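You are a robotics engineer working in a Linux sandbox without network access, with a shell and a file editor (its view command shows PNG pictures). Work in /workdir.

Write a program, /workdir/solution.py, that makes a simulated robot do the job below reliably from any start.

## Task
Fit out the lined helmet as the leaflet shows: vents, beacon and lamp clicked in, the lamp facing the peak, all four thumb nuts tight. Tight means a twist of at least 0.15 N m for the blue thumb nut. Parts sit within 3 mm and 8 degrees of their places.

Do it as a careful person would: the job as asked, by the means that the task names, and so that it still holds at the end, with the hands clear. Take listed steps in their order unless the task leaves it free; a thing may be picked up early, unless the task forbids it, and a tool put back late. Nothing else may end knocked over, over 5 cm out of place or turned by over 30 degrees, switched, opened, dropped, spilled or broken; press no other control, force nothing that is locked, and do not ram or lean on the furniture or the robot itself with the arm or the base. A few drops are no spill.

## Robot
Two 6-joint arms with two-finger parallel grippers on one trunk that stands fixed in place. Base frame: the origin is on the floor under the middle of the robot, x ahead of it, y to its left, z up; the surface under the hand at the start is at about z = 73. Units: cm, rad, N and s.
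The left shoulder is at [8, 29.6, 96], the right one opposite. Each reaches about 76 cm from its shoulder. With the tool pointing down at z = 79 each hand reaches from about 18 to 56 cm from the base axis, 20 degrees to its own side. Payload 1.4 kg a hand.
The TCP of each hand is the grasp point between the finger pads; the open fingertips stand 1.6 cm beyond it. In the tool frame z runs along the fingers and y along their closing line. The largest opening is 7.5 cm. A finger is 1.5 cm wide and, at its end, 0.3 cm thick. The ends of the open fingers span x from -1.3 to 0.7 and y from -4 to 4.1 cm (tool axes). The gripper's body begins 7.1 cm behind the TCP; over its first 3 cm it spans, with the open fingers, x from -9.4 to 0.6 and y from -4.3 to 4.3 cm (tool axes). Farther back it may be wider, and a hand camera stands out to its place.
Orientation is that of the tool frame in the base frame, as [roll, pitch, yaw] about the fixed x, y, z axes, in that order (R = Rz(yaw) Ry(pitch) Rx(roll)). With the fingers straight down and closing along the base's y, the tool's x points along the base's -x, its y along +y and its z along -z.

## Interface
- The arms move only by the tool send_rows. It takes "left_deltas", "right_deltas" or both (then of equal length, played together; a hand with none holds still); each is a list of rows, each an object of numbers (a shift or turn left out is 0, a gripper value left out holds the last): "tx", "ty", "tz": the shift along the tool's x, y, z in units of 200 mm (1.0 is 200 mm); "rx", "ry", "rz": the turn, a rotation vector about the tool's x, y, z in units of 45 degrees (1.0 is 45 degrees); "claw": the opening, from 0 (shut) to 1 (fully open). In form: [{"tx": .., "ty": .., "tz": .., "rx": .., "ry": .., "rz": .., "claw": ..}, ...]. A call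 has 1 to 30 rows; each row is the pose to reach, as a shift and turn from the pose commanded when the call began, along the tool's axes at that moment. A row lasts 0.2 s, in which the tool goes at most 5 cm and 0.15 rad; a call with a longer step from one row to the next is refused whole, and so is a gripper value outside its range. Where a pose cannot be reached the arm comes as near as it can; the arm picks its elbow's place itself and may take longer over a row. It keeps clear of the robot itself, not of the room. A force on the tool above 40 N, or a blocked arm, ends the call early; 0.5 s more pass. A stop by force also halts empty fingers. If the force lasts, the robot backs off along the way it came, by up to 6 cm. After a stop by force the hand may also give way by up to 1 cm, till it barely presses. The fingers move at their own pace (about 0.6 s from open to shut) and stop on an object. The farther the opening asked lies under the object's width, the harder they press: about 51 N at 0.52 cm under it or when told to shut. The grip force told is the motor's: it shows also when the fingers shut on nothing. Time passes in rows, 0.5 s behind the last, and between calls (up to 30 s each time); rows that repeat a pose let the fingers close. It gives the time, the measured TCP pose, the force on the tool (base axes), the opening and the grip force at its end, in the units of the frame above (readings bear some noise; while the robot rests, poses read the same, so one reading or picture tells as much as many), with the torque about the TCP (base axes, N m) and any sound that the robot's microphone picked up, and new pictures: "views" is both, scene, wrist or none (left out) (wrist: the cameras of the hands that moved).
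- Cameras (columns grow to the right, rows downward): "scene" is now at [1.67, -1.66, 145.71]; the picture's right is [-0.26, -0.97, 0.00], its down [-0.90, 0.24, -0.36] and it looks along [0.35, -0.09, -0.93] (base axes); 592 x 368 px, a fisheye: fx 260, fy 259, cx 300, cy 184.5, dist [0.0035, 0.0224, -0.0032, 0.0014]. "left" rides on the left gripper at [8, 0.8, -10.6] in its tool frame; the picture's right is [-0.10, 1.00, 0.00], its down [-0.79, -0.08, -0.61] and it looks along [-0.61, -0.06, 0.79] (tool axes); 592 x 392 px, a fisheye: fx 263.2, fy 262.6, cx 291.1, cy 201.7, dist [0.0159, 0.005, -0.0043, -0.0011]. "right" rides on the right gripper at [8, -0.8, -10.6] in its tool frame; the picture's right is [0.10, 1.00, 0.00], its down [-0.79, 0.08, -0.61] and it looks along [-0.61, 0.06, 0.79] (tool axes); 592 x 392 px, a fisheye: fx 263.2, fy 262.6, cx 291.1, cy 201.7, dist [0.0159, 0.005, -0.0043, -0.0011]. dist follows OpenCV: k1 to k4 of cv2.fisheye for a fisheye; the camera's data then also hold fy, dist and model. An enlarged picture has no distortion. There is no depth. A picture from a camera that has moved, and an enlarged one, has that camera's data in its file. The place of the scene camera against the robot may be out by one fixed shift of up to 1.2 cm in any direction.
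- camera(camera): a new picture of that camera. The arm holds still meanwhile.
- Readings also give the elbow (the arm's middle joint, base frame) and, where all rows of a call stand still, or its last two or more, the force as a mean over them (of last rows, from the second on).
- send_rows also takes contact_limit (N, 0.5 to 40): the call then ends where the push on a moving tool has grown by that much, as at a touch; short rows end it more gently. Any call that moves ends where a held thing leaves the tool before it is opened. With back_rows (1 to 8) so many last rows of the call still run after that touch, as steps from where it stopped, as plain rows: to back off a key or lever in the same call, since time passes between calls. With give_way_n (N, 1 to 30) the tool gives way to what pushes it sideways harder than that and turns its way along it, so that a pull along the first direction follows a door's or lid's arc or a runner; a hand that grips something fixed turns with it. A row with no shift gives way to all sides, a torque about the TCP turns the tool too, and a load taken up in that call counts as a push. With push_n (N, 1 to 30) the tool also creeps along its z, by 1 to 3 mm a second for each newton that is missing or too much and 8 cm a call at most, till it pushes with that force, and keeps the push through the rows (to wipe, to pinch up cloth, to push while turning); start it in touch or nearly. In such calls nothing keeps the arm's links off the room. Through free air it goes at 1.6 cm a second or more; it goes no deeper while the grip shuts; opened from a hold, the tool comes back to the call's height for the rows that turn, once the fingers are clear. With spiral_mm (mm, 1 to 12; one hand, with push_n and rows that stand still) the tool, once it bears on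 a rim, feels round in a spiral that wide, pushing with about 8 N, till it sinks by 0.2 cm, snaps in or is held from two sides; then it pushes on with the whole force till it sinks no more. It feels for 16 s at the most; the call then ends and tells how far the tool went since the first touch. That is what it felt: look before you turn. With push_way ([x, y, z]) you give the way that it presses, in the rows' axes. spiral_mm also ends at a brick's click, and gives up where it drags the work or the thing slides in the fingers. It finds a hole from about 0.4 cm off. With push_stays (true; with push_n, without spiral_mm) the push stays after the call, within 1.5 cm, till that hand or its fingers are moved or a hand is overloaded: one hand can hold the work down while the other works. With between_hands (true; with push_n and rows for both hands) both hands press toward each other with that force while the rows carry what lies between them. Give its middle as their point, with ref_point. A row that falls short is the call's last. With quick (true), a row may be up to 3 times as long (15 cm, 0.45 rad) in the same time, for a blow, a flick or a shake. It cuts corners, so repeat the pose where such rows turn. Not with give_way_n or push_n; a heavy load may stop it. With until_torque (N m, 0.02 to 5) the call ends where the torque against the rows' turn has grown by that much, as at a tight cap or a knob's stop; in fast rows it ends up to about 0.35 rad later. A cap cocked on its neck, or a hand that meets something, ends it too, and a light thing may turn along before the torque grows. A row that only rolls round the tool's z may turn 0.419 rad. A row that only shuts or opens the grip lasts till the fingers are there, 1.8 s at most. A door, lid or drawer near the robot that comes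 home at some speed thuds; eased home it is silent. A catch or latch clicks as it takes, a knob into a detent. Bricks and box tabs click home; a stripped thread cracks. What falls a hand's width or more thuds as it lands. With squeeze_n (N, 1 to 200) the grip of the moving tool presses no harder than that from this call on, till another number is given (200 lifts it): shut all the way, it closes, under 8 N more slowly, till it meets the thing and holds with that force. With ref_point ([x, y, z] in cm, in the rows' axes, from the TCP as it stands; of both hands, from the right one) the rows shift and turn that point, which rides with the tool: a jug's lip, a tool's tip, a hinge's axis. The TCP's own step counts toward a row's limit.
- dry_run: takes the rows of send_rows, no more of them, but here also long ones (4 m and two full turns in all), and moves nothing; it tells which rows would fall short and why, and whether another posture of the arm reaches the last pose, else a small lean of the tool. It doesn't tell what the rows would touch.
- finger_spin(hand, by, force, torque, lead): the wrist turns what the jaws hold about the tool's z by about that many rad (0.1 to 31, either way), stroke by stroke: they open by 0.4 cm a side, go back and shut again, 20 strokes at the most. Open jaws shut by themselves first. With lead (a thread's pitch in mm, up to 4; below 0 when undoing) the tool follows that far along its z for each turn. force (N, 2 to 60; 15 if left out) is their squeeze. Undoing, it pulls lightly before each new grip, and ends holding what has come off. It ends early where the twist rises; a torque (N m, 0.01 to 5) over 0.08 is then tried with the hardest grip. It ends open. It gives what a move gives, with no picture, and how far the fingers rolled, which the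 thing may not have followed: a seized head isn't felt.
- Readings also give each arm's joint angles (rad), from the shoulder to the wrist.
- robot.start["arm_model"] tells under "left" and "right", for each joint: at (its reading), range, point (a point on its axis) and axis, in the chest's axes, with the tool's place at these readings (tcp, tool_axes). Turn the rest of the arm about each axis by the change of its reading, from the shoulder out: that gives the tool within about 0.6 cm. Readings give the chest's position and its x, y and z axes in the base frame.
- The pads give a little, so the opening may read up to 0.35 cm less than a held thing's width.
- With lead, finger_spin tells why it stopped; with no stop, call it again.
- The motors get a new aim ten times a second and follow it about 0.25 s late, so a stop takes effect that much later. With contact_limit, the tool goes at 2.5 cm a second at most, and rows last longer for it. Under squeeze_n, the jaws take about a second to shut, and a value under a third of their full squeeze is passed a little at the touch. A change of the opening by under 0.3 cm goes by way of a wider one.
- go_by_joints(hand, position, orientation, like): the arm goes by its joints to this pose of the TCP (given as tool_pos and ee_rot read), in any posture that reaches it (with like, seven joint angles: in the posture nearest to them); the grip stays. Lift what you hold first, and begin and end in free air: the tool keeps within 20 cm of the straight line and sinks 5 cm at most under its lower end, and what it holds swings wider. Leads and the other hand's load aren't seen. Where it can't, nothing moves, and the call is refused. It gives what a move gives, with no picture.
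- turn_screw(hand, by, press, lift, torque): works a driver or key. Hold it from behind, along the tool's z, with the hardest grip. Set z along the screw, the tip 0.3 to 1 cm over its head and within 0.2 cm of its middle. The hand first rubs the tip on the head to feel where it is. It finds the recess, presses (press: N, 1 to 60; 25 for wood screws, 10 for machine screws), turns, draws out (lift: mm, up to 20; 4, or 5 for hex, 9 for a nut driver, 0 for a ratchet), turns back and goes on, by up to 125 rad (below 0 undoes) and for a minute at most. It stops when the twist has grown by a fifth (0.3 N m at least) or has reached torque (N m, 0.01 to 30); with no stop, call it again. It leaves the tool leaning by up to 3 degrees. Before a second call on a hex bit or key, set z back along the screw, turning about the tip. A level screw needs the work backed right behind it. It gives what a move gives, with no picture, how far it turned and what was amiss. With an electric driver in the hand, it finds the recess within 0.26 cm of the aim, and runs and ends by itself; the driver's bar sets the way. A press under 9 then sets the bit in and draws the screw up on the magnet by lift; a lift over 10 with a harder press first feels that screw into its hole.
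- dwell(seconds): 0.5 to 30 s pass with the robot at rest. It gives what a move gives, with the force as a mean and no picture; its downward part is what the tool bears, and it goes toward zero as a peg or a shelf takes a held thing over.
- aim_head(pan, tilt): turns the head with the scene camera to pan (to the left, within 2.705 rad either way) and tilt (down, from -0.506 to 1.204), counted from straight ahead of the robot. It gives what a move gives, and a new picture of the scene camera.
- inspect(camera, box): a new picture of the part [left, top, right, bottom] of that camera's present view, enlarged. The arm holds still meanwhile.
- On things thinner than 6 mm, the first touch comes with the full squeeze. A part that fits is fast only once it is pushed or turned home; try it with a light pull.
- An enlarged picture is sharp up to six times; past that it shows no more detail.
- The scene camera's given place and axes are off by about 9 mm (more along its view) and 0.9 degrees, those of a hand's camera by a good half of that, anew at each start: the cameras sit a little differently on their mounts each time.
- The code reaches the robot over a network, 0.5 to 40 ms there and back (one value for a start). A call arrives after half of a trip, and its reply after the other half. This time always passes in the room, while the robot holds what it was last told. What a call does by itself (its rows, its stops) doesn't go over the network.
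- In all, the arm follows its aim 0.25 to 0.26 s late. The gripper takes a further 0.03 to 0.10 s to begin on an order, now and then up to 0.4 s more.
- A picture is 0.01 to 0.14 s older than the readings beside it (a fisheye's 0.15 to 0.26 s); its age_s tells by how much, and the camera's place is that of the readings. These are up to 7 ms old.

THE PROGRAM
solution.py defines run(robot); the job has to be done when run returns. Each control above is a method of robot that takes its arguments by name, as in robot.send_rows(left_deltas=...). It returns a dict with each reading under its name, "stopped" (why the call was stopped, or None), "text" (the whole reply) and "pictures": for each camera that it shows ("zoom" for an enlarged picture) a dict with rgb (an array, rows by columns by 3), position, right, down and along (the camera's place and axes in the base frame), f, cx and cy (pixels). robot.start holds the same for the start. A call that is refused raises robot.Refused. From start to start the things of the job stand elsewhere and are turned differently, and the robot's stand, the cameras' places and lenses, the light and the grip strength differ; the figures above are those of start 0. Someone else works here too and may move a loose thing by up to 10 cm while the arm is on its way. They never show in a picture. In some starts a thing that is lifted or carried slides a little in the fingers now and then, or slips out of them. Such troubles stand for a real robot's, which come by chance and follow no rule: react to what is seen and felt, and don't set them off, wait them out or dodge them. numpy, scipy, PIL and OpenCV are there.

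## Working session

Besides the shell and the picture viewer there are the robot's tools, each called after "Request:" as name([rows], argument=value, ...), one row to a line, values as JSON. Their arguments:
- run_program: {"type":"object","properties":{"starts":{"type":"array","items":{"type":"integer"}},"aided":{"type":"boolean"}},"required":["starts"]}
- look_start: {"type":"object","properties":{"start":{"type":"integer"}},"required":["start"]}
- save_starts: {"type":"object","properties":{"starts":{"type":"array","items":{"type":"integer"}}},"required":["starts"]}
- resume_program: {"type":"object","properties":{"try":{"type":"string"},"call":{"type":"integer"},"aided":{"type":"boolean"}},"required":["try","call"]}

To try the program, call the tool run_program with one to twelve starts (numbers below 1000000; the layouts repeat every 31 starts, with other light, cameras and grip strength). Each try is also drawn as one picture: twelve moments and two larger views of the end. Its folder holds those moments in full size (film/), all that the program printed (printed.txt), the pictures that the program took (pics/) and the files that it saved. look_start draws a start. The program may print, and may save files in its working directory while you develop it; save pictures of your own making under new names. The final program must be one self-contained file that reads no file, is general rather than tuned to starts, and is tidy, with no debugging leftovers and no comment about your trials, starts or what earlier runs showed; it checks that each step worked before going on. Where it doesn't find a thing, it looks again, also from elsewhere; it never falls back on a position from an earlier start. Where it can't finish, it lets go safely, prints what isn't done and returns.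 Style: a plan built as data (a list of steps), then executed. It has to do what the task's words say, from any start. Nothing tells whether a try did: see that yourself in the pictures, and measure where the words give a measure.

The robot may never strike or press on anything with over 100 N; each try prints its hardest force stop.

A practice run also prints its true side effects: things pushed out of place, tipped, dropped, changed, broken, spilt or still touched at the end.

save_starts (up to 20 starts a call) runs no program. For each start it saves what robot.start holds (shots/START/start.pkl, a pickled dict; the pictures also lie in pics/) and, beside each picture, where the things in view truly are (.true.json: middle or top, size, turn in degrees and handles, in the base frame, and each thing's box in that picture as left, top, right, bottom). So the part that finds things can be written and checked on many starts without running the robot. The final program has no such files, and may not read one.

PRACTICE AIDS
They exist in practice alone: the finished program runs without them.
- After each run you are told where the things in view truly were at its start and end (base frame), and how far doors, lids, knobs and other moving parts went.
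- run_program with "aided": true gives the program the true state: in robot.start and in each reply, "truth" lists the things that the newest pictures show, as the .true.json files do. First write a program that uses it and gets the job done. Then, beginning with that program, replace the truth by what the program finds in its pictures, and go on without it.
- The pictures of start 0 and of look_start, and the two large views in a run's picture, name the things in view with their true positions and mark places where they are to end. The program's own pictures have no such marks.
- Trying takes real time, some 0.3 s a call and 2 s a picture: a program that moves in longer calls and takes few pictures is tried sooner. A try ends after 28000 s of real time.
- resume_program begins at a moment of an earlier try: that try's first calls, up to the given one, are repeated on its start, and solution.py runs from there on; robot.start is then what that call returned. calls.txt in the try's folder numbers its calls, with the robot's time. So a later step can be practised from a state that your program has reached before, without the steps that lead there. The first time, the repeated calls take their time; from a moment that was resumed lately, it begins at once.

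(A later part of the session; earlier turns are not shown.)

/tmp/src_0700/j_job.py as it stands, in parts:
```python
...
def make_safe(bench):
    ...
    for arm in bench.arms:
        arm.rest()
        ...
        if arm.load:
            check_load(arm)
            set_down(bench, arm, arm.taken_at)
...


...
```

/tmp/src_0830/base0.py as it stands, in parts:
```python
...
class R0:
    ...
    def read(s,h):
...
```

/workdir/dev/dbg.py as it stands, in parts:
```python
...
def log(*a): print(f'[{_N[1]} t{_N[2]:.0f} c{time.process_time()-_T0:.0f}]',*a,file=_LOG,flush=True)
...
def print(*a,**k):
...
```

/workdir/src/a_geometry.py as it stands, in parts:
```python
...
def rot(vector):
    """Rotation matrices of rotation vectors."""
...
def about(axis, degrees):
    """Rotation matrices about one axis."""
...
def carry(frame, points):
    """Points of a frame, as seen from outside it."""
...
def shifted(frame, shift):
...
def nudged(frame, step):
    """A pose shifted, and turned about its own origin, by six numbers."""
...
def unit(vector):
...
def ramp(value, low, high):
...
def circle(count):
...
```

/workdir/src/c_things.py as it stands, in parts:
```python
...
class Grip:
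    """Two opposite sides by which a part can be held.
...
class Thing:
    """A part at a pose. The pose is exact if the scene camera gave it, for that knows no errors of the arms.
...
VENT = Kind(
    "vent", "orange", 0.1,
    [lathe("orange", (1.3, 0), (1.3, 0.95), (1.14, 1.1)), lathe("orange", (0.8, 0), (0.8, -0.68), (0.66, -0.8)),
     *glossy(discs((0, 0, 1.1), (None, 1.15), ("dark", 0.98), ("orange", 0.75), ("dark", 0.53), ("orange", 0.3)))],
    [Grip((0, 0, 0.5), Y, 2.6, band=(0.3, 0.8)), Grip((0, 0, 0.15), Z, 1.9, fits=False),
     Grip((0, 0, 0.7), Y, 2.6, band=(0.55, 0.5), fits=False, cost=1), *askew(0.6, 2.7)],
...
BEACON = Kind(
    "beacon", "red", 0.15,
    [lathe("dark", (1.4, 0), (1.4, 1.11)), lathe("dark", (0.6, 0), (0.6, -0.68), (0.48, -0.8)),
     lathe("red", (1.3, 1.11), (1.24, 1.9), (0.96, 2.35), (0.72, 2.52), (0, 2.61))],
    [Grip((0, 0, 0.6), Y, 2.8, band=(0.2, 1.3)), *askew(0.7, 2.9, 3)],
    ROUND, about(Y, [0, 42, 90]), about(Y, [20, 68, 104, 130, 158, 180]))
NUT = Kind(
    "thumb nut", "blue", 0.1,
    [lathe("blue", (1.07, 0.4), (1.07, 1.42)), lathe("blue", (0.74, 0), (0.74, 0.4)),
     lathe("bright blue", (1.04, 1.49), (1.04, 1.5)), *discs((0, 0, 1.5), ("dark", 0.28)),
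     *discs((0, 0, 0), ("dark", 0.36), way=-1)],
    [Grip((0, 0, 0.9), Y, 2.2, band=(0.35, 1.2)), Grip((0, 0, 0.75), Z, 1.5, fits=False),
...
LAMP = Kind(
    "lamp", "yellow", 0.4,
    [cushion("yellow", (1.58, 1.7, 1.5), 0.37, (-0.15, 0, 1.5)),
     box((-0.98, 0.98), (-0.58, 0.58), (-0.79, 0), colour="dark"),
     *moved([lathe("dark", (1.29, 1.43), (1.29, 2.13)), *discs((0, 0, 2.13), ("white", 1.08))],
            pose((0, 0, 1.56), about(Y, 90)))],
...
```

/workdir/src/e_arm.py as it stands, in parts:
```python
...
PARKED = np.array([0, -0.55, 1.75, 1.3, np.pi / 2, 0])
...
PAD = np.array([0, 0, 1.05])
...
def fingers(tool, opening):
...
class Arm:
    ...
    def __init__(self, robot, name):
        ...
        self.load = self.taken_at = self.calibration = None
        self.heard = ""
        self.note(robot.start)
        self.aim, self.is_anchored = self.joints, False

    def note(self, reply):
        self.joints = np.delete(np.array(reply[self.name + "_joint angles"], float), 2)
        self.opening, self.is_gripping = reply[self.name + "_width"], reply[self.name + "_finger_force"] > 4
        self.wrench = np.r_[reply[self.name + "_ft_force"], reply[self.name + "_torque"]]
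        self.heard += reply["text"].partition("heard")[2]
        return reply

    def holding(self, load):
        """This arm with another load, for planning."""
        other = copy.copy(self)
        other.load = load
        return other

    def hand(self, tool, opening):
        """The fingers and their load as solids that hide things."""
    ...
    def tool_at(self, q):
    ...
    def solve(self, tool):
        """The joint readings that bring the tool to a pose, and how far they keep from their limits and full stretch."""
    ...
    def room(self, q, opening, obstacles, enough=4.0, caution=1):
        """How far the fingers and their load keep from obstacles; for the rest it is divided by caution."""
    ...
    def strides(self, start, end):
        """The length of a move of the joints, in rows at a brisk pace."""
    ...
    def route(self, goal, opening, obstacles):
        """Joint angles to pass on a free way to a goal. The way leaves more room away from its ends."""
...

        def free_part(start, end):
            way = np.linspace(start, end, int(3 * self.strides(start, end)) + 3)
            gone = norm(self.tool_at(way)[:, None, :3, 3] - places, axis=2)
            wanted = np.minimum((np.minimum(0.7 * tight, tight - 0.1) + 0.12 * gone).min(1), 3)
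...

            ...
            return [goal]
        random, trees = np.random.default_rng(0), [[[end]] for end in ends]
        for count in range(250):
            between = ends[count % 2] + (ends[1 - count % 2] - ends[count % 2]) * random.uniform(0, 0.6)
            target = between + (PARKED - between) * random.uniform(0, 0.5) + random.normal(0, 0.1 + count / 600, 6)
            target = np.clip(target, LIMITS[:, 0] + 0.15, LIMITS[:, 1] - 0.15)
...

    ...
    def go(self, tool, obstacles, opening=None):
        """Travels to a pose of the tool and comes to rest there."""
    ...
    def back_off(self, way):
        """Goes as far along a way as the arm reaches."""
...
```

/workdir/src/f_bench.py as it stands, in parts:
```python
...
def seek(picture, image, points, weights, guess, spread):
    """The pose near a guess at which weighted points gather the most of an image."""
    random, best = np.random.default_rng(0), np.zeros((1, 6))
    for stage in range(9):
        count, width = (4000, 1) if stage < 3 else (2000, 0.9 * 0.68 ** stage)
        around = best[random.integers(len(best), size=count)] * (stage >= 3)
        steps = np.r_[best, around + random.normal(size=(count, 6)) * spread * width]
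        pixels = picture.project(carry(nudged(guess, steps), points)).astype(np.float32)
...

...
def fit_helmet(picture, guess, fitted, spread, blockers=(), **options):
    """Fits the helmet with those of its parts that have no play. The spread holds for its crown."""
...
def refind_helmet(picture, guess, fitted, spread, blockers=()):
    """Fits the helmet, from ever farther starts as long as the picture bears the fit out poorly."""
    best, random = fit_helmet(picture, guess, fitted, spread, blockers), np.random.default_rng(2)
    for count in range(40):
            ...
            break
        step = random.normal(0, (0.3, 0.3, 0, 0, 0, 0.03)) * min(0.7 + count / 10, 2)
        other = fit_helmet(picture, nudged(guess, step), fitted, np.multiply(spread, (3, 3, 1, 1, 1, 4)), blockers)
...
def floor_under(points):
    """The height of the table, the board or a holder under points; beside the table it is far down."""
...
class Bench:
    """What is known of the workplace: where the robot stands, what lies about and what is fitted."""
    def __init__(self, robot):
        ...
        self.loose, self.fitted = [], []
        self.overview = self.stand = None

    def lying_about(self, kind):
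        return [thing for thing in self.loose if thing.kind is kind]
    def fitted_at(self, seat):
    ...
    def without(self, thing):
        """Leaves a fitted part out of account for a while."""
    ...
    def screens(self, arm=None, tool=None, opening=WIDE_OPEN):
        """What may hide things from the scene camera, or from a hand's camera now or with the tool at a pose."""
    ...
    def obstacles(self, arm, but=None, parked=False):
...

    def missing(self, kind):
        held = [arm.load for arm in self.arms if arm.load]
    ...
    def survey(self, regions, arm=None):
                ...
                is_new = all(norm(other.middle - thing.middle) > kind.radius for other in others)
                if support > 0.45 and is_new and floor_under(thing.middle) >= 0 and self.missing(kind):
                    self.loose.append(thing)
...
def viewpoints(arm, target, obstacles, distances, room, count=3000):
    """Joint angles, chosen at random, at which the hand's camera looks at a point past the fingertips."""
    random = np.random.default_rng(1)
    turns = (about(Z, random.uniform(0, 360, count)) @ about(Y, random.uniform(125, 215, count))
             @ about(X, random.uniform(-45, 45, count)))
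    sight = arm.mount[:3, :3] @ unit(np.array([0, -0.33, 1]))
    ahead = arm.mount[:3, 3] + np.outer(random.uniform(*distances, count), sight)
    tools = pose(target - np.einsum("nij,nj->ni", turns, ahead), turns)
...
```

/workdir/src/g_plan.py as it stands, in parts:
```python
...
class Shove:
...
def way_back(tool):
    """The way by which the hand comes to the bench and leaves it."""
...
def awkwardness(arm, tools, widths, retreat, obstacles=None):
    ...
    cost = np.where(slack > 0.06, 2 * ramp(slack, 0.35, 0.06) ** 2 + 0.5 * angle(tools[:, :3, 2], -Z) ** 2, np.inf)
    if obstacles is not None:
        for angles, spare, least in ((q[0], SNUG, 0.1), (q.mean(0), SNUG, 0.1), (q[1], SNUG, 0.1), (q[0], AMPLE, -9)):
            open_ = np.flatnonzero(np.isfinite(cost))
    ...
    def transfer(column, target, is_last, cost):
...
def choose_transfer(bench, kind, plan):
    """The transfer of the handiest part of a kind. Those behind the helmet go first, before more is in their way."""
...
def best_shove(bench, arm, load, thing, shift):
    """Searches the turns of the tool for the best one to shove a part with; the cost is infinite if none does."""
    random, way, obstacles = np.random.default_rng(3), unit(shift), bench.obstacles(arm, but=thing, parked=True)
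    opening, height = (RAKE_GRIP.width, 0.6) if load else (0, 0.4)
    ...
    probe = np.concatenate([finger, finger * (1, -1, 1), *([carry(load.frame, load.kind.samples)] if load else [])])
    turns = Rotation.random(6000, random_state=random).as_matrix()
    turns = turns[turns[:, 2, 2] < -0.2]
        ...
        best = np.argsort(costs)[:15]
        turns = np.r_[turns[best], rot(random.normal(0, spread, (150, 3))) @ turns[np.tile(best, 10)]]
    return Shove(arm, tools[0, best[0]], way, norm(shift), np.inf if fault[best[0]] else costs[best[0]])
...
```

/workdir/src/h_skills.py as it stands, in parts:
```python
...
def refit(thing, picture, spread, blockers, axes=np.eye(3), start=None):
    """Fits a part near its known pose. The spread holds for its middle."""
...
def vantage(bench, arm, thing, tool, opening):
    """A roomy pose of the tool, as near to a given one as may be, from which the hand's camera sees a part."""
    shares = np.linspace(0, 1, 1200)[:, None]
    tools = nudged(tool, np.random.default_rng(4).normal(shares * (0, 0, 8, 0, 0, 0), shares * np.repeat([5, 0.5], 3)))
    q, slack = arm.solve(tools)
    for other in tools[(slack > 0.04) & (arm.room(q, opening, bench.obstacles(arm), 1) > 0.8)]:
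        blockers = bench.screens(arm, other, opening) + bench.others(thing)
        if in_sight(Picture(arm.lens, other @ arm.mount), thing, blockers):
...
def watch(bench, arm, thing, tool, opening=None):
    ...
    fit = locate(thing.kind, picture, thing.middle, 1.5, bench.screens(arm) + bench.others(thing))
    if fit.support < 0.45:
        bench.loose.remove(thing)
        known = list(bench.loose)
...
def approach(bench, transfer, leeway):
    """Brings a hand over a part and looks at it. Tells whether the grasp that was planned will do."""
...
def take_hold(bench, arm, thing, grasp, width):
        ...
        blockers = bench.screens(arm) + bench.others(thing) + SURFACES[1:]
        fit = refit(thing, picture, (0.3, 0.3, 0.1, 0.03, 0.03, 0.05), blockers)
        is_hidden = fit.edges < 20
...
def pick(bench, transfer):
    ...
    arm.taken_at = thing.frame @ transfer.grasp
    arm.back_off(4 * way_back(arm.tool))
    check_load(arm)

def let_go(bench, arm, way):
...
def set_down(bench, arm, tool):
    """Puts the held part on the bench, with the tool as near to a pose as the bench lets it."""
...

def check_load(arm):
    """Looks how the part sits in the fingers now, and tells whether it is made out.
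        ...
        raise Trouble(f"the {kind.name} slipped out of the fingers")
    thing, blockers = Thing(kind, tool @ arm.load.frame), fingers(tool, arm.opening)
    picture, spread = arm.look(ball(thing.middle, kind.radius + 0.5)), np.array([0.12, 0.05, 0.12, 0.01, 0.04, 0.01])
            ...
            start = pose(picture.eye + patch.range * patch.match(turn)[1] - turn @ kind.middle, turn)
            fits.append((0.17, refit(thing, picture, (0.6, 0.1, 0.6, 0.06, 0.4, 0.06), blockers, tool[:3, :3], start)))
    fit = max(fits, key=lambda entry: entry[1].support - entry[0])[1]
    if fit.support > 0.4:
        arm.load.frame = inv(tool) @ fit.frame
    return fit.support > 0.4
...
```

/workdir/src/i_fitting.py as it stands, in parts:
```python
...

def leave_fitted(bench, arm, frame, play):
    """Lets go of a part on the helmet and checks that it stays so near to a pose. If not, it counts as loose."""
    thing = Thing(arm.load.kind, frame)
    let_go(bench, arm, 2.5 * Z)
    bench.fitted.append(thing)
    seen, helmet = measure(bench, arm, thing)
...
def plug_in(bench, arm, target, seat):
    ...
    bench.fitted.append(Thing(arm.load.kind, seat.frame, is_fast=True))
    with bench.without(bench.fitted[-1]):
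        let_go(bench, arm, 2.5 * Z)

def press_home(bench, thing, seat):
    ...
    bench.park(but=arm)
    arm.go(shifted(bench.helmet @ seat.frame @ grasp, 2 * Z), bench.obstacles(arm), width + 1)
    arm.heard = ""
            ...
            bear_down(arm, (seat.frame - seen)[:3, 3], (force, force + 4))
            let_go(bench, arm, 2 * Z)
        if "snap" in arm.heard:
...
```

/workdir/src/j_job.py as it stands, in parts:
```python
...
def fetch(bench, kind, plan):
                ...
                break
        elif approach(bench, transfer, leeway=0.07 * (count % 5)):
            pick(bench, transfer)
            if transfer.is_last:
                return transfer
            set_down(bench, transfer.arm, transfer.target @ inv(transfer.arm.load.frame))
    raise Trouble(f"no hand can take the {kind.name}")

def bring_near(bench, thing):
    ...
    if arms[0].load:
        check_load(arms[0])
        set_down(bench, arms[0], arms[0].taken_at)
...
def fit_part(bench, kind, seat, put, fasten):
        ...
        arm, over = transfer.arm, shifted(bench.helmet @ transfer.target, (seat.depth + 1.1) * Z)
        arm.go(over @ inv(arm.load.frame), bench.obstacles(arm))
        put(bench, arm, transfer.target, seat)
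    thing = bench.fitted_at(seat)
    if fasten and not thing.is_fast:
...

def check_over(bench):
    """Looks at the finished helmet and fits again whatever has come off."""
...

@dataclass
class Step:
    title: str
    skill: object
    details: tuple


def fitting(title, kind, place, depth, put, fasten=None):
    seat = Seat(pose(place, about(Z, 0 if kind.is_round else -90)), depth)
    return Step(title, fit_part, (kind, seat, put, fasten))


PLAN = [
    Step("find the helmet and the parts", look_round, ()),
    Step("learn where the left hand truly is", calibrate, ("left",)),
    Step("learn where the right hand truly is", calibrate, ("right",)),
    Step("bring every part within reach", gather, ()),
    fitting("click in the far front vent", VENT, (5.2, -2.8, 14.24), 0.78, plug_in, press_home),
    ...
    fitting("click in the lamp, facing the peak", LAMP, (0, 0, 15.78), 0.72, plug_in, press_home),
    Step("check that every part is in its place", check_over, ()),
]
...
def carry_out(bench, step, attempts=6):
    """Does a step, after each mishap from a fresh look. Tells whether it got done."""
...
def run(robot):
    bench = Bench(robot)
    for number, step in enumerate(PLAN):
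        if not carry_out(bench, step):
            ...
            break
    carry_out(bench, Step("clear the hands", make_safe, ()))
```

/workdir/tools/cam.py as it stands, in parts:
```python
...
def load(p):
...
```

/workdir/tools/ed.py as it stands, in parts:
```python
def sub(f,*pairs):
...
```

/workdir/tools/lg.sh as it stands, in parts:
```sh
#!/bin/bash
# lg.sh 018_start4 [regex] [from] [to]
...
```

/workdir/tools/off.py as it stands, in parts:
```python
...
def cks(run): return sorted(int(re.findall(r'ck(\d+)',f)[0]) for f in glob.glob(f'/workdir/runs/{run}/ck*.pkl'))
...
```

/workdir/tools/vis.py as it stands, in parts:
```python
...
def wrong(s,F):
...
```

View /tmp/m.png

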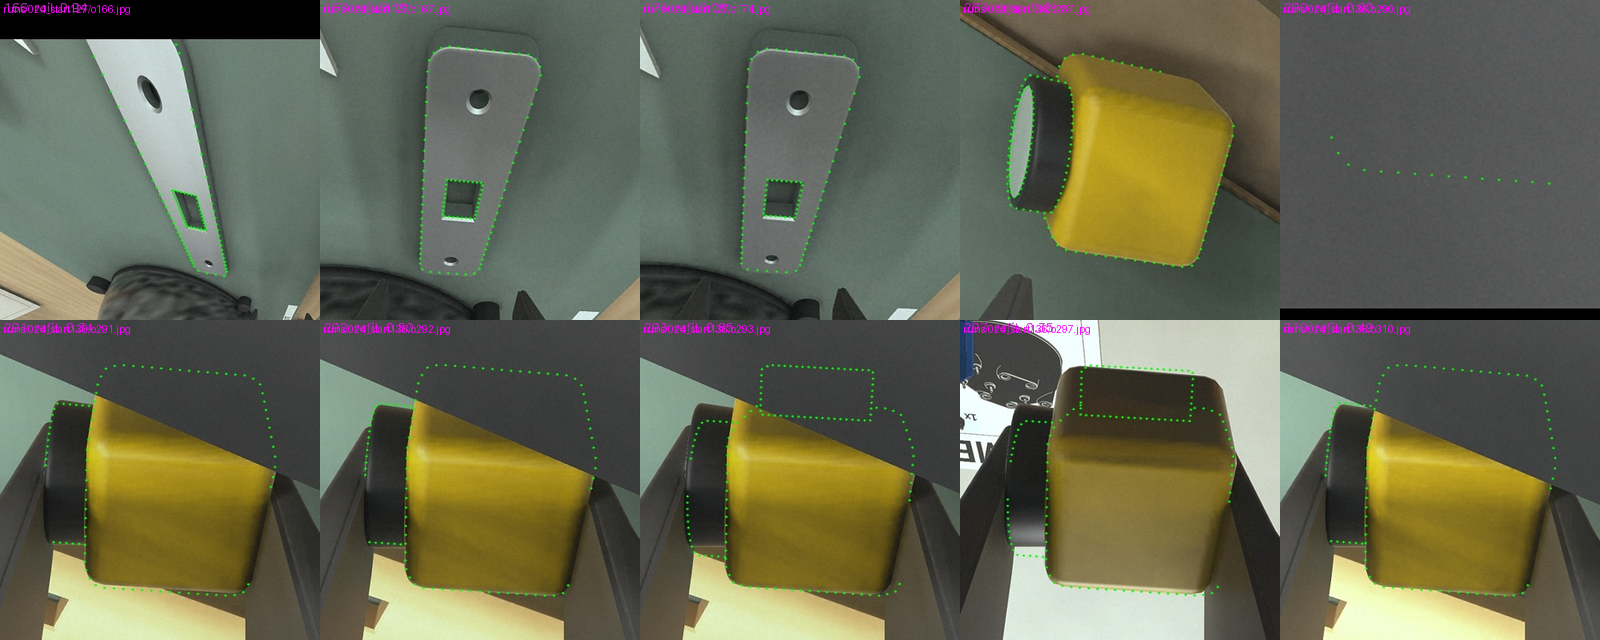

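```bash
cd /workdir && cat > /tmp/p4.py <<'E'
exec(open('/workdir/tools/off.py').read())
run='024_start137'; C={c[0]:c for c in pickle.load(open(f'runs/{run}/calls.pkl','rb'))}
print(cks(run))
bench,_=ck(run,856); arm=bench.arms[0]; print(arm.joints,arm.opening,[(t.kind.name,t.middle) for t in bench.loose])
E
python3 /tmp/p4.py;  W=170 tools/lg.sh 024_start137 . 849 857 | grep -v '^ ' | cut -c1-170; W=170 tools/lg.sh 024_start137 'SHOVE\?|locate nut|PLAN' 100 230
```

```text
[106, 115, 186, 229, 264, 298, 330, 366, 402, 451, 499, 623, 669, 787, 856, 862, 868, 874, 876, 882, 888, 894, 896]
[ 0.   -0.54  1.74  1.3   1.57 -0.01] 3.3 [('lamp', array([15.45, 32.35,  1.9 ])), ('thumb nut', array([-20.12, -11.33,   0.75])), ('thumb nut', array([-20.84, -42.6 ,   0.73]))]
[849] PRINT lay the peak on its studs: _() missing 1 required positional argument: 'spread'
[849] CRASH Traceback (most recent call last):
TypeError: _() missing 1 required positional argument: 'spread'
[853] helmet [.02 .01 -0. 0. .01 -.12] sup .95 n653 o262
[853] still vent [5.28 -2.84 14.39] .5 .88 
[853] still vent [5.5 3.15 14.39] .5 .9 
[853] still vent [-5.12 -2.46 14.39] .5 .81 
[853] still vent [-4.9 3.54 14.39] .5 .91 
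[853] still beacon [.53 9.54 15.14] .5 .97 
[853] still nut [.34 4.34 16.45] .5 .97 
[853] still nut [.03 -4.05 16.45] .5 .97 
[856] still lamp [15.45 32.35 1.9] .75 .95 
[856] STEP screw the peak's far nut tight
[856] PLAN nut [-20.12 -11.33 .75] tilt 0 yaw -8 left w2.2 cost 2.6 pitch -15->-15 seat nut [3.8 -9. 14.95] tilt 0 yaw -135
[856] PLAN none nut [-20.84 -42.6 .73] tilt 0 yaw -10
[856] vantage [2.88 -1.44 3.89 -18.11 .16 -12.65]
[856] PRINT screw the peak's far nut tight: no free way for the left arm
[115] SHOVE? nut [-20.45 -6.61 .75] tilt 0 yaw -8 [('l', False), ('r', False)] [-0. -4.8 1.51] [.87 -.5 2.16] left [-0. -3. 0.] z [-.46 -.04 -.89] cost 4.3
[115] SHOVE? nut [-20.45 -6.61 .75] tilt 0 yaw -8 [('l', True)] [-0. -4.8 1.51] [.87 -.5 2.16] left [-0. -4.8 0.] z [-.13 .17 -.98] cost 3.7
[115] SHOVE? nut [-20.45 -6.61 .75] tilt 0 yaw -8 [('l', True)] [-0. -4.8 1.51] [.87 -.5 2.16] left [-0. -4.8 0.] z [-.03 .08 -1.] cost 2.6
[115] SHOVE? nut [-20.45 -6.61 .75] tilt 0 yaw -8 [('r', True)] [-0. -4.8 1.51] [.87 -.5 2.16] cost inf
[115] SHOVE? nut [-20.45 -6.61 .75] tilt 0 yaw -8 [('r', True)] [-0. -4.8 1.51] [.87 -.5 2.16] cost inf
[115] PLAN rail [-11.87 -39.47 1.65] tilt 0 yaw 43 right w3.2 cost 12.8 pitch -0->-0 REST rail [-5. -32.5 1.65] tilt 0 yaw -60
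[115] PLAN rail [-11.87 -39.47 1.65] tilt 0 yaw 43 right w3.2 cost 12.8 pitch -0->-0 REST rail [-5. -32.5 1.65] tilt 0 yaw -60
[139] PLAN rail [-5. -32.5 1.65] tilt 0 yaw -60 left w3.2 cost 8.3 pitch 45->180 seat rail [-2.44 0. 4.27] tilt 135 yaw 180
[156] SHOVE? nut [-20.45 -6.61 .75] tilt 0 yaw -8 [('l', True)] [-0. -4.8 1.51] [.87 -.5 2.16] left [-0. -4.8 0.] z [-.09 0. -1.] cost 2.6
[160] SHOVE? nut [-20.13 -6.6 .75] tilt 0 yaw -8 [('l', True)] [-0. -4.8 1.48] [.5 -.87 1.88] left [-0. -4.8 0.] z [-.1 .11 -.99] cost 2.5
[175] SHOVE? nut [-20.12 -11.33 .75] tilt 0 yaw -8 [('l', True)] cost inf
[186] SHOVE? nut [-21.13 -38.31 .75] tilt 0 yaw 6 [('l', False), ('r', False)] [2.4 -4.16 1.27] [2.6 -1.5 1.67] left [.45 -.78 0.] z [-.58 -.53 -.62] cost 6.1
[186] SHOVE? nut [-21.13 -38.31 .75] tilt 0 yaw 6 [('l', True)] [2.4 -4.16 1.27] [2.6 -1.5 1.67] left [.75 -1.3 0.] z [-.77 -.58 -.26] cost 5.3
[186] SHOVE? nut [-21.13 -38.31 .75] tilt 0 yaw 6 [('l', True)] [2.4 -4.16 1.27] [2.6 -1.5 1.67] left [.75 -1.3 0.] z [-.7 -.63 -.33] cost 4.3
[186] SHOVE? nut [-21.13 -38.31 .75] tilt 0 yaw 6 [('r', True)] [2.4 -4.16 1.27] [2.6 -1.5 1.67] cost inf
[186] SHOVE? nut [-21.13 -38.31 .75] tilt 0 yaw 6 [('r', True)] [2.4 -4.16 1.27] [2.6 -1.5 1.67] cost inf
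[186] PLAN rail [-5.16 -32.3 1.78] tilt 1 yaw -60 left w3.2 cost 11.1 pitch 44->180 seat rail [-2.44 0. 4.27] tilt 135 yaw 180
[186] PLAN rail [-5.16 -32.3 1.78] tilt 1 yaw -60 left w3.2 cost 11.1 pitch 44->180 seat rail [-2.44 0. 4.27] tilt 135 yaw 180
[200] SHOVE? nut [-21.13 -38.31 .75] tilt 0 yaw 6 [('l', True)] [2.4 -4.16 1.27] [2.6 -1.5 1.67] left [2.4 -4.16 0.] z [-.69 -.64 -.34] cost 2.5
[217] SHOVE? nut [-6.56 -61.46 1.07] tilt 90 yaw -129 [('l', True)] cost inf
[229] PLAN vent [7.69 17.59 2.16] tilt 1 yaw 56 left w2.6 cost .3 pitch 9->10 seat vent [5.2 -2.8 14.4] tilt 0 yaw -45
```

```bash
cd /workdir && cat > /tmp/p4.py <<'E'
exec(open('/workdir/tools/off.py').read())
run='024_start137'
bench,n=ck(run,856); seat=PLAN[n].details[1]
tr=choose_transfer(bench,NUT,partial(plan_seating,bench,seat=seat)); arm=tr.arm
tool=tr.thing.frame@tr.grasp; up=shifted(tool,4*way_back(tool)); v=vantage(bench,arm,tr.thing,up,4)
O=bench.obstacles(arm)
def who(q):
    r=[float(arm.room(q,4,[o])) for o in O]; k=np.argmin(r); return round(r[k],2),k,O[k].bounds
for T in (tool,up,v):
    q,s=arm.solve(T); print(q,s,T[:3,3],who(q))
for x in np.linspace(q,PARKED,30)[:14]: print(carry(arm.tool_at(x),PAD),who(x))
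t=time.time()
try: print(arm.route(q,4,O))
except Trouble as e: print(e)
print(time.time()-t)
E
python3 /tmp/p4.py | sed 's/array//g'; W=170 tools/lg.sh 024_start137 'locate|SHOVING|SEARCH' 200 229
```

```text
[1.06 0.86 1.64 0.85 1.4  0.69] 0.6873777575980223 [-19.87 -11.44   2.01] (-0.48, 47, (([ -7.37, -13.23,  13.28]), ([-5.17, -8.5 , 13.85])))
[1.05 0.78 1.6  0.97 1.4  0.68] 0.5639470609247336 [-19.39 -11.65   5.98] (0.24, 11, (([-58.7 , -56.3 ,   4.16]), ([-20.4 ,  36.45,  13.07])))
[0.97 0.64 1.64 0.87 1.26 0.36] 0.6671851756591312 [-16.51 -13.08   9.87] (1.09, 45, (([ -6.21, -17.34,  13.28]), ([ 5.58, -9.77, 14.2 ])))
[-16.77 -13.24   8.86] (1.09, 45, (([ -6.21, -17.34,  13.28]), ([ 5.58, -9.77, 14.2 ])))
[-15.47 -12.65  10.17] (0.13, 45, (([ -6.21, -17.34,  13.28]), ([ 5.58, -9.77, 14.2 ])))
[-14.22 -11.97  11.48] (0.79, 45, (([ -6.21, -17.34,  13.28]), ([ 5.58, -9.77, 14.2 ])))
[-13.03 -11.2   12.78] (1.37, 47, (([ -7.37, -13.23,  13.28]), ([-5.17, -8.5 , 13.85])))
[-11.91 -10.35  14.06] (1.61, 47, (([ -7.37, -13.23,  13.28]), ([-5.17, -8.5 , 13.85])))
[-10.86  -9.42  15.33] (1.74, 47, (([ -7.37, -13.23,  13.28]), ([-5.17, -8.5 , 13.85])))
[-9.88 -8.42 16.58] (2.13, 47, (([ -7.37, -13.23,  13.28]), ([-5.17, -8.5 , 13.85])))
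[-8.98 -7.35 17.82] (2.51, 18, (([-6.81, -4.15,  9.  ]), ([-3.2 ,  5.23, 14.2 ])))
[-8.16 -6.22 19.03] (2.97, 31, (([-6.42, -3.76, 14.24]), ([-3.82, -1.16, 15.34])))
[-7.42 -5.04 20.22] (3.74, 31, (([-6.42, -3.76, 14.24]), ([-3.82, -1.16, 15.34])))
[-6.78 -3.81 21.39] (4.0, 0, (([-22.5, -62. , -10. ]), ([57.5, 58. ,  0. ])))
[-6.22 -2.53 22.54] (4.0, 0, (([-22.5, -62. , -10. ]), ([57.5, 58. ,  0. ])))
[-5.76 -1.23 23.65] (4.0, 0, (([-22.5, -62. , -10. ]), ([57.5, 58. ,  0. ])))
[-5.39  0.11 24.74] (4.0, 0, (([-22.5, -62. , -10. ]), ([57.5, 58. ,  0. ])))
no free way for the left arm
1.3438665866851807
[204] locate nut [-21.1 -38.48 .74] tilt 0 yaw 20 sup .91 n100 o68
[207] SHOVING [.12 -.13 .56 -.77 .11 -.22] F [-1.5 3.6 1.2] s207
[208] SHOVING [-.07 -.03 .49 -.61 .31 -.47] F [-3.3 3.7 .9] s208
[215] locate nut [-20.73 -41.97 1.05] tilt 48 yaw -149 sup .00 n14 o69
[217] locate nut [-6.55 -61.48 1.05] tilt 90 yaw -129 sup .52 n74 o70
```

```bash
cd /workdir && cat src/b_shapes.py; sed -n 1,30p src/a_geometry.py; python3 tools/mont.py /tmp/m.png 3 400 runs/024_start137/o06[89].jpg runs/024_start137/o070.jpg
```

```text
# ---------------------------------------------------------------------------- shapes

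class Solid:
    """A convex piece of a thing. One without a colour only hides what lies behind it."""

    def __init__(self, colour, points):
        hull = ConvexHull(points)
        self.colour, self.points = colour, hull.points[hull.vertices]
        self.faces = np.unique(hull.equations.round(5), axis=0)
        self.bounds = self.points.min(0), self.points.max(0)
        self.is_mark, self.is_glossy = hull.volume < 0.02 * hull.area, False

    def moved(self, frame):
        other = copy.copy(self)
        other.points, other.faces = carry(frame, self.points), self.faces @ inv(frame)
        other.bounds = other.points.min(0), other.points.max(0)
        return other


def moved(shape, frame):
    return [solid.moved(frame) for solid in shape]


def lathe(colour, *profile, at=(0, 0, 0)):
    """A round solid through pairs of radius and height."""
    return Solid(colour, np.concatenate([circle(36) * r + Z * z + at for r, z in profile]))


def box(*spans, colour=None):
    return Solid(colour, np.array(list(product(*spans)), float))


def slab(colour, half_x, half_y, low, high, corner, at=(0, 0, 0)):
    """A box with rounded upright edges."""
    rim = about(Z, np.arange(7.5, 360, 15)) @ X
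    rim = rim * corner + np.sign(rim) * (half_x - corner, half_y - corner, 0) + at
    return Solid(colour, np.r_[rim + Z * low, rim + Z * high])


def cushion(colour, half, corner, at):
    """A box with all edges rounded."""
    ball = unit(np.array([way for way in product((-1, -1e-3, 1e-3, 1), repeat=3) if norm(way) > 0.5]))
    return Solid(colour, ball * corner + np.sign(ball) * (np.array(half) - corner) + at)


def discs(at, *rings, way=1):
    """Flat round marks on a face, as pairs of colour and radius from the outside in."""
    return [lathe(colour, (r, 0), (r, way * 0.003 * (k + 1)), at=at) for k, (colour, r) in enumerate(rings)]


def glossy(marks):
    """Marks that may be lost in the sheen of their face when it is seen at a low angle."""
    for mark in marks:
        mark.is_glossy = True
    return marks


def first_hits(shape, eye, rays):
    """For each unit ray the number of the first solid that it meets (-1 for none), and how far off."""
    first, depth = np.full(len(rays), -1), np.full(len(rays), np.inf)
    for number, solid in enumerate(shape):
        sights = unit(solid.points - eye)
        middle = sights.mean(0)
        near = np.flatnonzero(rays @ middle >= (sights @ middle).min())
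        if not len(near):
            continue
        slope = rays[near] @ solid.faces[:, :3].T + 1e-12
        reach = -(solid.faces[:, :3] @ eye + solid.faces[:, 3]) / slope
        enter, leave = np.where(slope < 0, reach, 0).max(1), np.where(slope > 0, reach, np.inf).min(1)
        hit = (enter < leave) & (enter < depth[near])
        first[near[hit]], depth[near[hit]] = number, enter[hit]
    return first, depth


def clearances(shape, points, radii, enough=4.0):
    """How far balls stay from a shape, up to what is enough."""
    flat, sizes = points.reshape(-1, 3), np.broadcast_to(radii, points.shape[:-1]).ravel()
    least = np.full(len(flat), enough, float)
    lows, highs = (np.ascontiguousarray(flat.T) + sign * (sizes + enough) for sign in (-1, 1))
    lowest, highest = lows.min(1, initial=np.inf), highs.max(1, initial=-np.inf)
    for solid in shape:
        low, high = solid.bounds
        if solid.is_mark or (high < lowest).any() or (low > highest).any():
            continue
        near = np.flatnonzero(((lows < high[:, None]) & (highs > low[:, None])).all(0))
        for first in range(0, len(near), 4000):
            some = near[first:first + 4000]
            away = (solid.faces[:, :3] @ flat[some].T + solid.faces[:, 3:]).max(0)
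            least[some] = np.minimum(least[some], away - sizes[some])
    return least.reshape(points.shape[:-1])


"""Fits out the lined helmet: vents, beacon, rail, peak, four thumb nuts and lamp.

Lengths are in cm. Places are given in the bench frame: its origin is on the table under the
middle of the helmet, z is up and the peak points along -y. Poses are 4 x 4 matrices.
"""
import copy
from contextlib import contextmanager, suppress
from dataclasses import dataclass
from functools import cache, partial
from itertools import product

import cv2
import numpy as np
from numpy.linalg import inv, norm
from scipy.linalg import block_diag
from scipy.optimize import least_squares
from scipy.spatial import ConvexHull
from scipy.spatial.transform import Rotation

# ---------------------------------------------------------------------------- geometry

X, Y, Z = np.eye(3)
DEG = np.pi / 180


class Trouble(Exception):
    """A move or a look did not work out; the step may be tried anew."""


def rot(vector):
```

View /tmp/m.png

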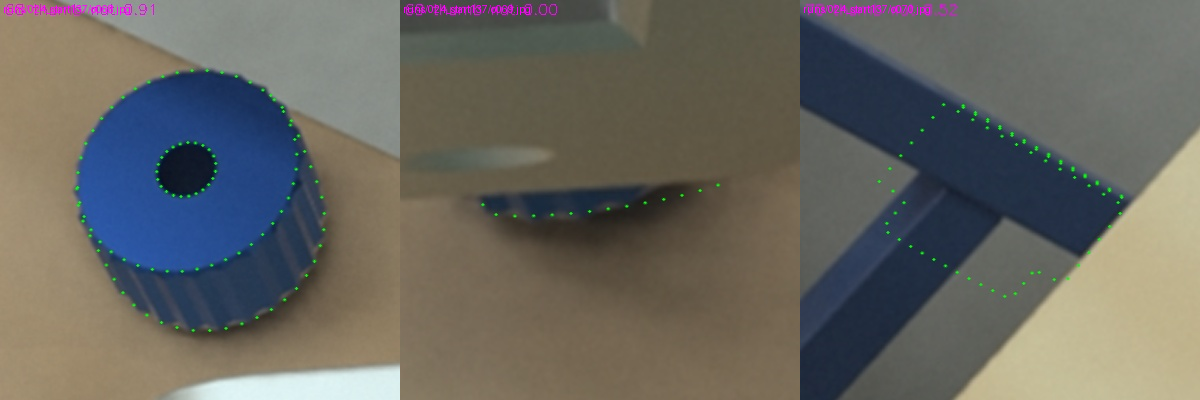

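```bash
cd /workdir && cat > /tmp/p5.py <<'E'
exec(open('/workdir/tools/off.py').read())
for d in sorted(glob.glob(f'/workdir/runs/024_start*')):
    run=d.split('/')[-1]; C=pickle.load(open(d+'/calls.pkl','rb')); D={c[0]:c for c in C}
    L=[l for l in open(d+'/log.txt') if l[0]=='[']; num=lambda l:int(l[1:].split()[0])
    R={}
    for l in L:
        if ' inch ' not in l: continue
        n=num(l); m=n-1
        while 'left_joint angles' not in D[m][2]: m-=1
        for k,name in enumerate(('left','right')):
            a0,a1=D[n][3][k],D[n+1][3][k]
            if np.abs(a1-a0).max()<1e-9: continue
            q0,q1=(np.delete(D[i][2][name+'_joint angles'],2) for i in (m,n))
            for j in (1,3,4):
                if a1[j]!=a0[j] and abs(q1[j]-q0[j])>.0005 and D[n][2][name+'_ft_force'][2]<30: s=np.sign(a1[j]-q0[j]); R.setdefault((name[0],j,int(s)),[]).append(1000*s*(a1[j]-q1[j]))
    print(run[9:],' '.join(f"{k[0]}{k[1]}{'+' if k[2]>0 else '-'} {np.median(v):.1f}({np.std(v):.1f})" for k,v in sorted(R.items()) if len(v)>3))
E
python3 /tmp/p5.py
```

```text
124 l1- 10.4(1.0) l1+ 8.6(4.2) l3- 1.4(3.6) l3+ 2.0(5.0) l4- 6.3(3.1) l4+ 3.6(3.7) r1+ 3.7(5.9) r3- 5.9(4.5) r4- 6.5(3.4) r4+ 2.2(1.6)
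126 l1- 6.5(3.0) l1+ 7.4(6.0) l3- 7.2(6.5) l3+ 0.9(7.4) l4- 3.9(3.3) l4+ 2.6(2.6) r1- 9.4(4.9) r1+ 5.7(5.3) r3- 6.5(3.7) r3+ 5.2(4.6) r4- 5.0(5.7) r4+ 4.3(3.2)
127 l1+ 9.1(4.2) l3- 6.6(5.8) r1- 5.6(1.6) r1+ 12.6(4.3) r3- 5.7(4.9) r4- 5.0(4.2) r4+ 4.3(3.0)
129 l1- 10.2(6.3) l1+ 9.4(4.7) l3- 4.5(5.1) l3+ 3.1(4.5) l4- 4.2(2.4) l4+ 4.4(2.6) r1- 6.2(0.8) r3- 3.4(2.7) r4- 3.4(0.8)
131 l1+ 11.2(2.2) l3- 7.2(2.4) l4- 6.2(1.6) r1- 9.5(3.6) r1+ 8.3(4.7) r3- 5.6(5.0) r4- 3.7(4.1) r4+ 3.4(2.6)
133 l1- 8.0(3.1) l1+ 7.4(5.3) l3- 6.1(5.4) l3+ 3.2(5.3) l4- 5.6(3.4) l4+ 7.0(4.7) r1- 6.5(5.8) r1+ 8.0(6.2) r3- 2.7(4.5) r4- 3.7(4.9) r4+ 2.7(1.5)
134 l1+ 10.4(3.2) l3- 1.0(2.3) l3+ 4.9(3.4) l4- 3.2(1.4) l4+ 3.0(1.3) r1- 10.3(3.1) r1+ 6.9(3.3) r3- 1.6(3.0) r3+ 5.4(3.0) r4- 6.7(3.3) r4+ 1.5(3.9)
136 l1+ 6.2(2.9) l3- 6.6(5.1) r1+ 7.4(4.2) r3- 8.0(2.9) r4- 4.9(1.8) r4+ 4.2(1.6)
137 l1- 7.6(3.5) l1+ 11.4(2.7) l3- 3.1(2.8) l3+ 0.6(4.2) l4- 5.3(2.8) l4+ 5.4(1.8) r1- 11.7(1.8) r3- 5.9(2.2) r4- 2.1(2.8) r4+ 4.3(1.6)
138 l1+ 7.2(2.1) l4+ 2.8(1.2) r1- 10.4(4.1) r1+ 5.6(5.6) r3- 4.3(7.1) r3+ 5.0(8.1) r4- 3.3(3.9) r4+ 3.7(2.1)
139 l1+ 12.1(4.5) l3- 4.0(4.3) l4- 3.0(1.8) l4+ 2.6(2.0) r1+ 9.8(3.3) r3- 4.1(3.4) r3+ -1.1(5.2) r4- 3.3(3.1) r4+ 2.9(2.4)
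94 l1+ 7.3(2.6) l3- 6.5(4.8) l3+ 3.7(2.9) l4- 6.3(1.9) l4+ 4.3(1.9) r1- 6.8(5.3) r1+ 5.5(6.1) r3- 0.5(4.8) r4- 6.7(2.8) r4+ 5.2(3.3)
```

```bash
cd /workdir && cp -r src /tmp/src_0940 && cat tools/ed.py && python3 - <<'E'
import sys; sys.path.insert(0,'tools')
from ed import sub
sub('a',("DEG = np.pi / 180\n","DEG = np.pi / 180\nRANDOM = np.random.default_rng(0)\n"))
sub('b',("""            least[some] = np.minimum(least[some], away - sizes[some])
""","""            beyond = norm(flat[some] - flat[some].clip(low, high), axis=1)
            least[some] = np.minimum(least[some], np.where(away > 0, np.maximum(away, beyond), away) - sizes[some])
"""))
sub('c',("Grip((0, 0, 0.5), Y, 2.6, band=(0.3, 0.8))","Grip((0, 0, 0.5), Y, 2.6, band=(0.42, 0.8))"),
("Grip((0, 0, 0.6), Y, 2.8, band=(0.2, 1.3))","Grip((0, 0, 0.7), Y, 2.8, band=(0.52, 1.3))"))
sub('e',("""        self.heard = ""
        self.note(robot.start)""","""        self.heard, self.pops, self.shunned = "", [], []
        self.note(robot.start)"""),
("""        self.joints = np.delete(np.array(reply[self.name + "_joint angles"], float), 2)
""","""        joints, sound = np.delete(reply[self.name + "_joint angles"], 2), reply["text"].partition("heard")[2]
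        if "pop" in sound:
            self.pops.append(self.tool_at(np.linspace(self.joints, joints, 20))[:, :3, 3])
        self.joints, self.heard = joints, self.heard + sound
"""),
("""        self.heard += reply["text"].partition("heard")[2]
        return reply
""","""        return reply

    @contextmanager
    def trying(self, tool):
        \"\"\"Keeps a pose of the tool in mind as one to shun if the work there goes wrong.\"\"\"
        self.shunned.append(tool)
        yield
        self.shunned.pop()
"""),
("""            way = np.linspace(start, end, int(3 * self.strides(start, end)) + 3)
""","""            shares = np.sin(np.linspace(0, np.pi / 2, int(5 * self.strides(start, end)) + 5)) ** 2
            way = start + np.outer(shares, end - start)
"""),
("random, trees = np.random.default_rng(0), [[[end]] for end in ends]","trees = [[[end]] for end in ends]"),
("* random.uniform(0, 0.6)","* RANDOM.uniform(0, 0.6)"),("* random.uniform(0, 0.5) + random.normal(","* RANDOM.uniform(0, 0.5) + RANDOM.normal("))
sub('f',("""        self.overview = self.stand = None
""","""        self.overview = self.stand = None
        self.misses = 0
"""),
("""    def missing(self, kind):""","""    def heed_pops(self):
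        \"\"\"Counts those clicked parts as loose again that a hand was nearest to when a pop was heard.\"\"\"
        for arm in self.arms:
            while arm.pops:
                way = carry(inv(self.helmet), arm.pops.pop())
                gaps = {thing: norm(way - thing.middle, axis=1).min() for thing in self.fitted
                        if thing.kind in (VENT, BEACON, LAMP)}
                for thing, gap in gaps.items():
                    thing.is_fast &= gap > min(gaps.values()) + 1.5

    def missing(self, kind):"""),
("""                if support > 0.45 and is_new and floor_under(thing.middle) >= 0 and self.missing(kind):""",
"""                is_on_bench = floor_under(thing.middle + 2 * (support < 0.7) * circle(4)).min() >= 0
                if support > 0.45 and is_new and is_on_bench and self.missing(kind):"""),
("    random = np.random.default_rng(1)\n",""),
("random.uniform(0, 360, count)) @ about(Y, random.uniform(125","RANDOM.uniform(0, 360, count)) @ about(Y, RANDOM.uniform(125"),
("random.uniform(-45","RANDOM.uniform(-45"),("random.uniform(*distances","RANDOM.uniform(*distances"),
("random, best = np.random.default_rng(0), np.zeros((1, 6))","best = np.zeros((1, 6))"),
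("best[random.integers","best[RANDOM.integers"),("around + random.normal","around + RANDOM.normal"),
("best, random = fit_helmet(picture, guess, fitted, spread, blockers), np.random.default_rng(2)","best = fit_helmet(picture, guess, fitted, spread, blockers)"),
("step = random.normal(0, (0.3","step = RANDOM.normal(0, (0.3"))
sub('g',("""    if obstacles is not None:
        for angles,""","""    for tool in arm.shunned:
        is_near = norm((tools - tool)[:, :3, 3], axis=1) < 2.5
        cost += 2.5 * is_near * ramp(norm((tools - tool)[:, :3, :3], axis=(1, 2)), 1.4, 0.4)
    if obstacles is not None:
        for angles,"""),
("random, way, obstacles = np.random.default_rng(3), unit(shift),","way, obstacles = unit(shift),"),
("random_state=random","random_state=RANDOM"),("rot(random.normal(0, spread","rot(RANDOM.normal(0, spread"))
sub('h',('''from which the hand's camera sees a part."""
    shares = np.linspace(0, 1, 1200)[:, None]
    tools = nudged(tool, np.random.default_rng(4).normal(''','''from which the hand's camera sees a part.

    After looks that missed their part, it is sought farther off.
    """
    shares = np.linspace(np.clip(0.25 * (bench.misses - 1), 0, 0.6), 1, 1200)[:, None]
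    tools = nudged(tool, RANDOM.normal('''),
("""    if fit.support < 0.45:
        bench.loose.remove(thing)""","""    bench.misses = bench.misses + 1 if fit.support < 0.45 else 0
    if bench.misses:
        bench.loose.remove(thing)"""),
("(0.3, 0.3, 0.1, 0.03, 0.03, 0.05), blockers)","(0.3, 0.3, 0.1, 0.005, 0.005, 0.015), blockers)"),
("""    arm.back_off(4 * way_back(arm.tool))
    check_load(arm)""","""    arm.back_off(4 * way_back(arm.tool))
    check_load(bench, arm)"""),
("def check_load(arm):","def check_load(bench, arm):"),
("Thing(kind, tool @ arm.load.frame), fingers(tool, arm.opening)","Thing(kind, tool @ arm.load.frame), bench.screens(arm.holding(None))"),
("""            fits.append((0.17, refit(thing, picture, (0.6, 0.1, 0.6, 0.06, 0.4, 0.06), blockers, tool[:3, :3], start)))
""","""            fit = refit(thing, picture, (0.6, 0.1, 0.6, 0.06, 0.4, 0.06), blockers, tool[:3, :3], start)
            fits.append((0.17 if fit.support > 0.62 else 1, fit))
"""),
("""    if fit.support > 0.4:
        arm.load.frame""","""    if fit.support > 0.4 and fit.edges > 25:
        arm.load.frame"""))
sub('i',("check_load(arm)","check_load(bench, arm)"),
("""def leave_fitted(""","""def clear_of(kind):
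    \"\"\"The way up that takes the fingertips above a fitted part.\"\"\"
    return (kind.points[:, 2].max() + 1.3) * Z


def leave_fitted("""),
("""    let_go(bench, arm, 2.5 * Z)
    bench.fitted.append(thing)""","""    let_go(bench, arm, clear_of(thing.kind))
    bench.fitted.append(thing)"""),
("""    with bench.without(bench.fitted[-1]):
        let_go(bench, arm, 2.5 * Z)""","""    with bench.without(bench.fitted[-1]):
        let_go(bench, arm, clear_of(arm.load.kind))"""),
("let_go(bench, arm, 2 * Z)","let_go(bench, arm, clear_of(thing.kind))"),
("arm.go(shifted(bench.helmet @ seat.frame @ grasp, 2 * Z)","arm.go(shifted(bench.helmet @ seat.frame @ grasp, 2.3 * Z)"),
("let_go(bench, arm, 2.5 * Z)","let_go(bench, arm, clear_of(NUT))"))
sub('j',("""        elif approach(bench, transfer, leeway=0.07 * (count % 5)):
            pick(bench, transfer)
            if transfer.is_last:
                return transfer
            set_down(bench, transfer.arm, transfer.target @ inv(transfer.arm.load.frame))
""","""            continue
        with transfer.arm.trying(transfer.thing.frame @ transfer.grasp):
            if approach(bench, transfer, leeway=0.07 * (count % 5)):
                pick(bench, transfer)
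                if transfer.is_last:
                    return transfer
                set_down(bench, transfer.arm, transfer.target @ inv(transfer.arm.load.frame))
"""),("check_load(arms[0])","check_load(bench, arms[0])"),
("""        arm.go(over @ inv(arm.load.frame), bench.obstacles(arm))
        put(bench, arm, transfer.target, seat)
""","""        with arm.trying(bench.helmet @ transfer.target @ transfer.grasp):
            arm.go(over @ inv(arm.load.frame), bench.obstacles(arm))
            put(bench, arm, transfer.target, seat)
"""),
(("def check_over(bench):","@dataclass\nclass Step"),""),
("""    details: tuple

""","""    details: tuple

    def is_undone(self, bench):
        \"\"\"Whether the part that this step fits is off its seat or loose on it.\"\"\"
        if self.skill is not fit_part:
            return False
        _, seat, _, fasten = self.details
        return not bench.fitted_at(seat) or bool(fasten) and not bench.fitted_at(seat).is_fast

"""),("check_over, ())","look_round, ())"),
(("    bench = Bench(robot)\n","    carry_out(bench, Step(\"clear"),"""    bench, due = Bench(robot), PLAN
    for _ in range(2 * len(PLAN)):
        if not due or not carry_out(bench, due[0]):
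            break
        bench.heed_pops()
        due = [step for step in PLAN if step in due[1:] or step.is_undone(bench)]
    if due:
        print("Not done: " + "; ".join(step.title for step in due))
"""))
E
sed -n 1,100p src/j_job.py | sed -n 55,90p; tail -16 src/j_job.py; grep -n "random\b" src/[a-j]_*.py
```

```text
def sub(f,*pairs):
    import glob
    f=(glob.glob(f'/workdir/src/{f}_*.py') or [f])[0]; s=open(f).read()
    for a,b in pairs:
        if isinstance(a,tuple):
            assert s.count(a[0])==1,(f,a[0],s.count(a[0])); i=s.index(a[0]); j=s.index(a[1],i+1) if a[1] else len(s); s=s[:i]+b+s[j:]
        else:
            assert s.count(a)==1,(f,a,s.count(a)); s=s.replace(a,b)
    open(f,'w').write(s)
    for thing in list(bench.loose):
        for _ in range(3):
            if thing in bench.loose and take_costs(bench, thing) > 3.5 and not bring_near(bench, thing):
                break


def fit_part(bench, kind, seat, put, fasten):
    """Puts a part in its seat unless one is there already, and makes it fast."""
    if not bench.fitted_at(seat):
        transfer = fetch(bench, kind, partial(plan_seating, bench, seat=seat))
        arm, over = transfer.arm, shifted(bench.helmet @ transfer.target, (seat.depth + 1.1) * Z)
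        with arm.trying(bench.helmet @ transfer.target @ transfer.grasp):
            arm.go(over @ inv(arm.load.frame), bench.obstacles(arm))
            put(bench, arm, transfer.target, seat)
    thing = bench.fitted_at(seat)
    if fasten and not thing.is_fast:
        fasten(bench, thing, seat)
        thing.frame, thing.is_fast = seat.frame, True


@dataclass
class Step:
    title: str
    skill: object
    details: tuple

    def is_undone(self, bench):
        """Whether the part that this step fits is off its seat or loose on it."""
        if self.skill is not fit_part:
            return False
        _, seat, _, fasten = self.details
        return not bench.fitted_at(seat) or bool(fasten) and not bench.fitted_at(seat).is_fast


def fitting(title, kind, place, depth, put, fasten=None):
    seat = Seat(pose(place, about(Z, 0 if kind.is_round else -90)), depth)
            return True
        except Exception as trouble:
            print(f"{step.title}: {trouble}")
    return False


def run(robot):
    bench, due = Bench(robot), PLAN
    for _ in range(2 * len(PLAN)):
        if not due or not carry_out(bench, due[0]):
            break
        bench.heed_pops()
        due = [step for step in PLAN if step in due[1:] or step.is_undone(bench)]
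    if due:
        print("Not done: " + "; ".join(step.title for step in due))
    carry_out(bench, Step("clear the hands", make_safe, ()))
src/a_geometry.py:24:RANDOM = np.random.default_rng(0)
src/f_bench.py:333:    """Joint angles, chosen at random, at which the hand's camera looks at a point past the fingertips."""
src/g_plan.py:281:    turns = Rotation.random(6000, random_state=RANDOM).as_matrix()
```

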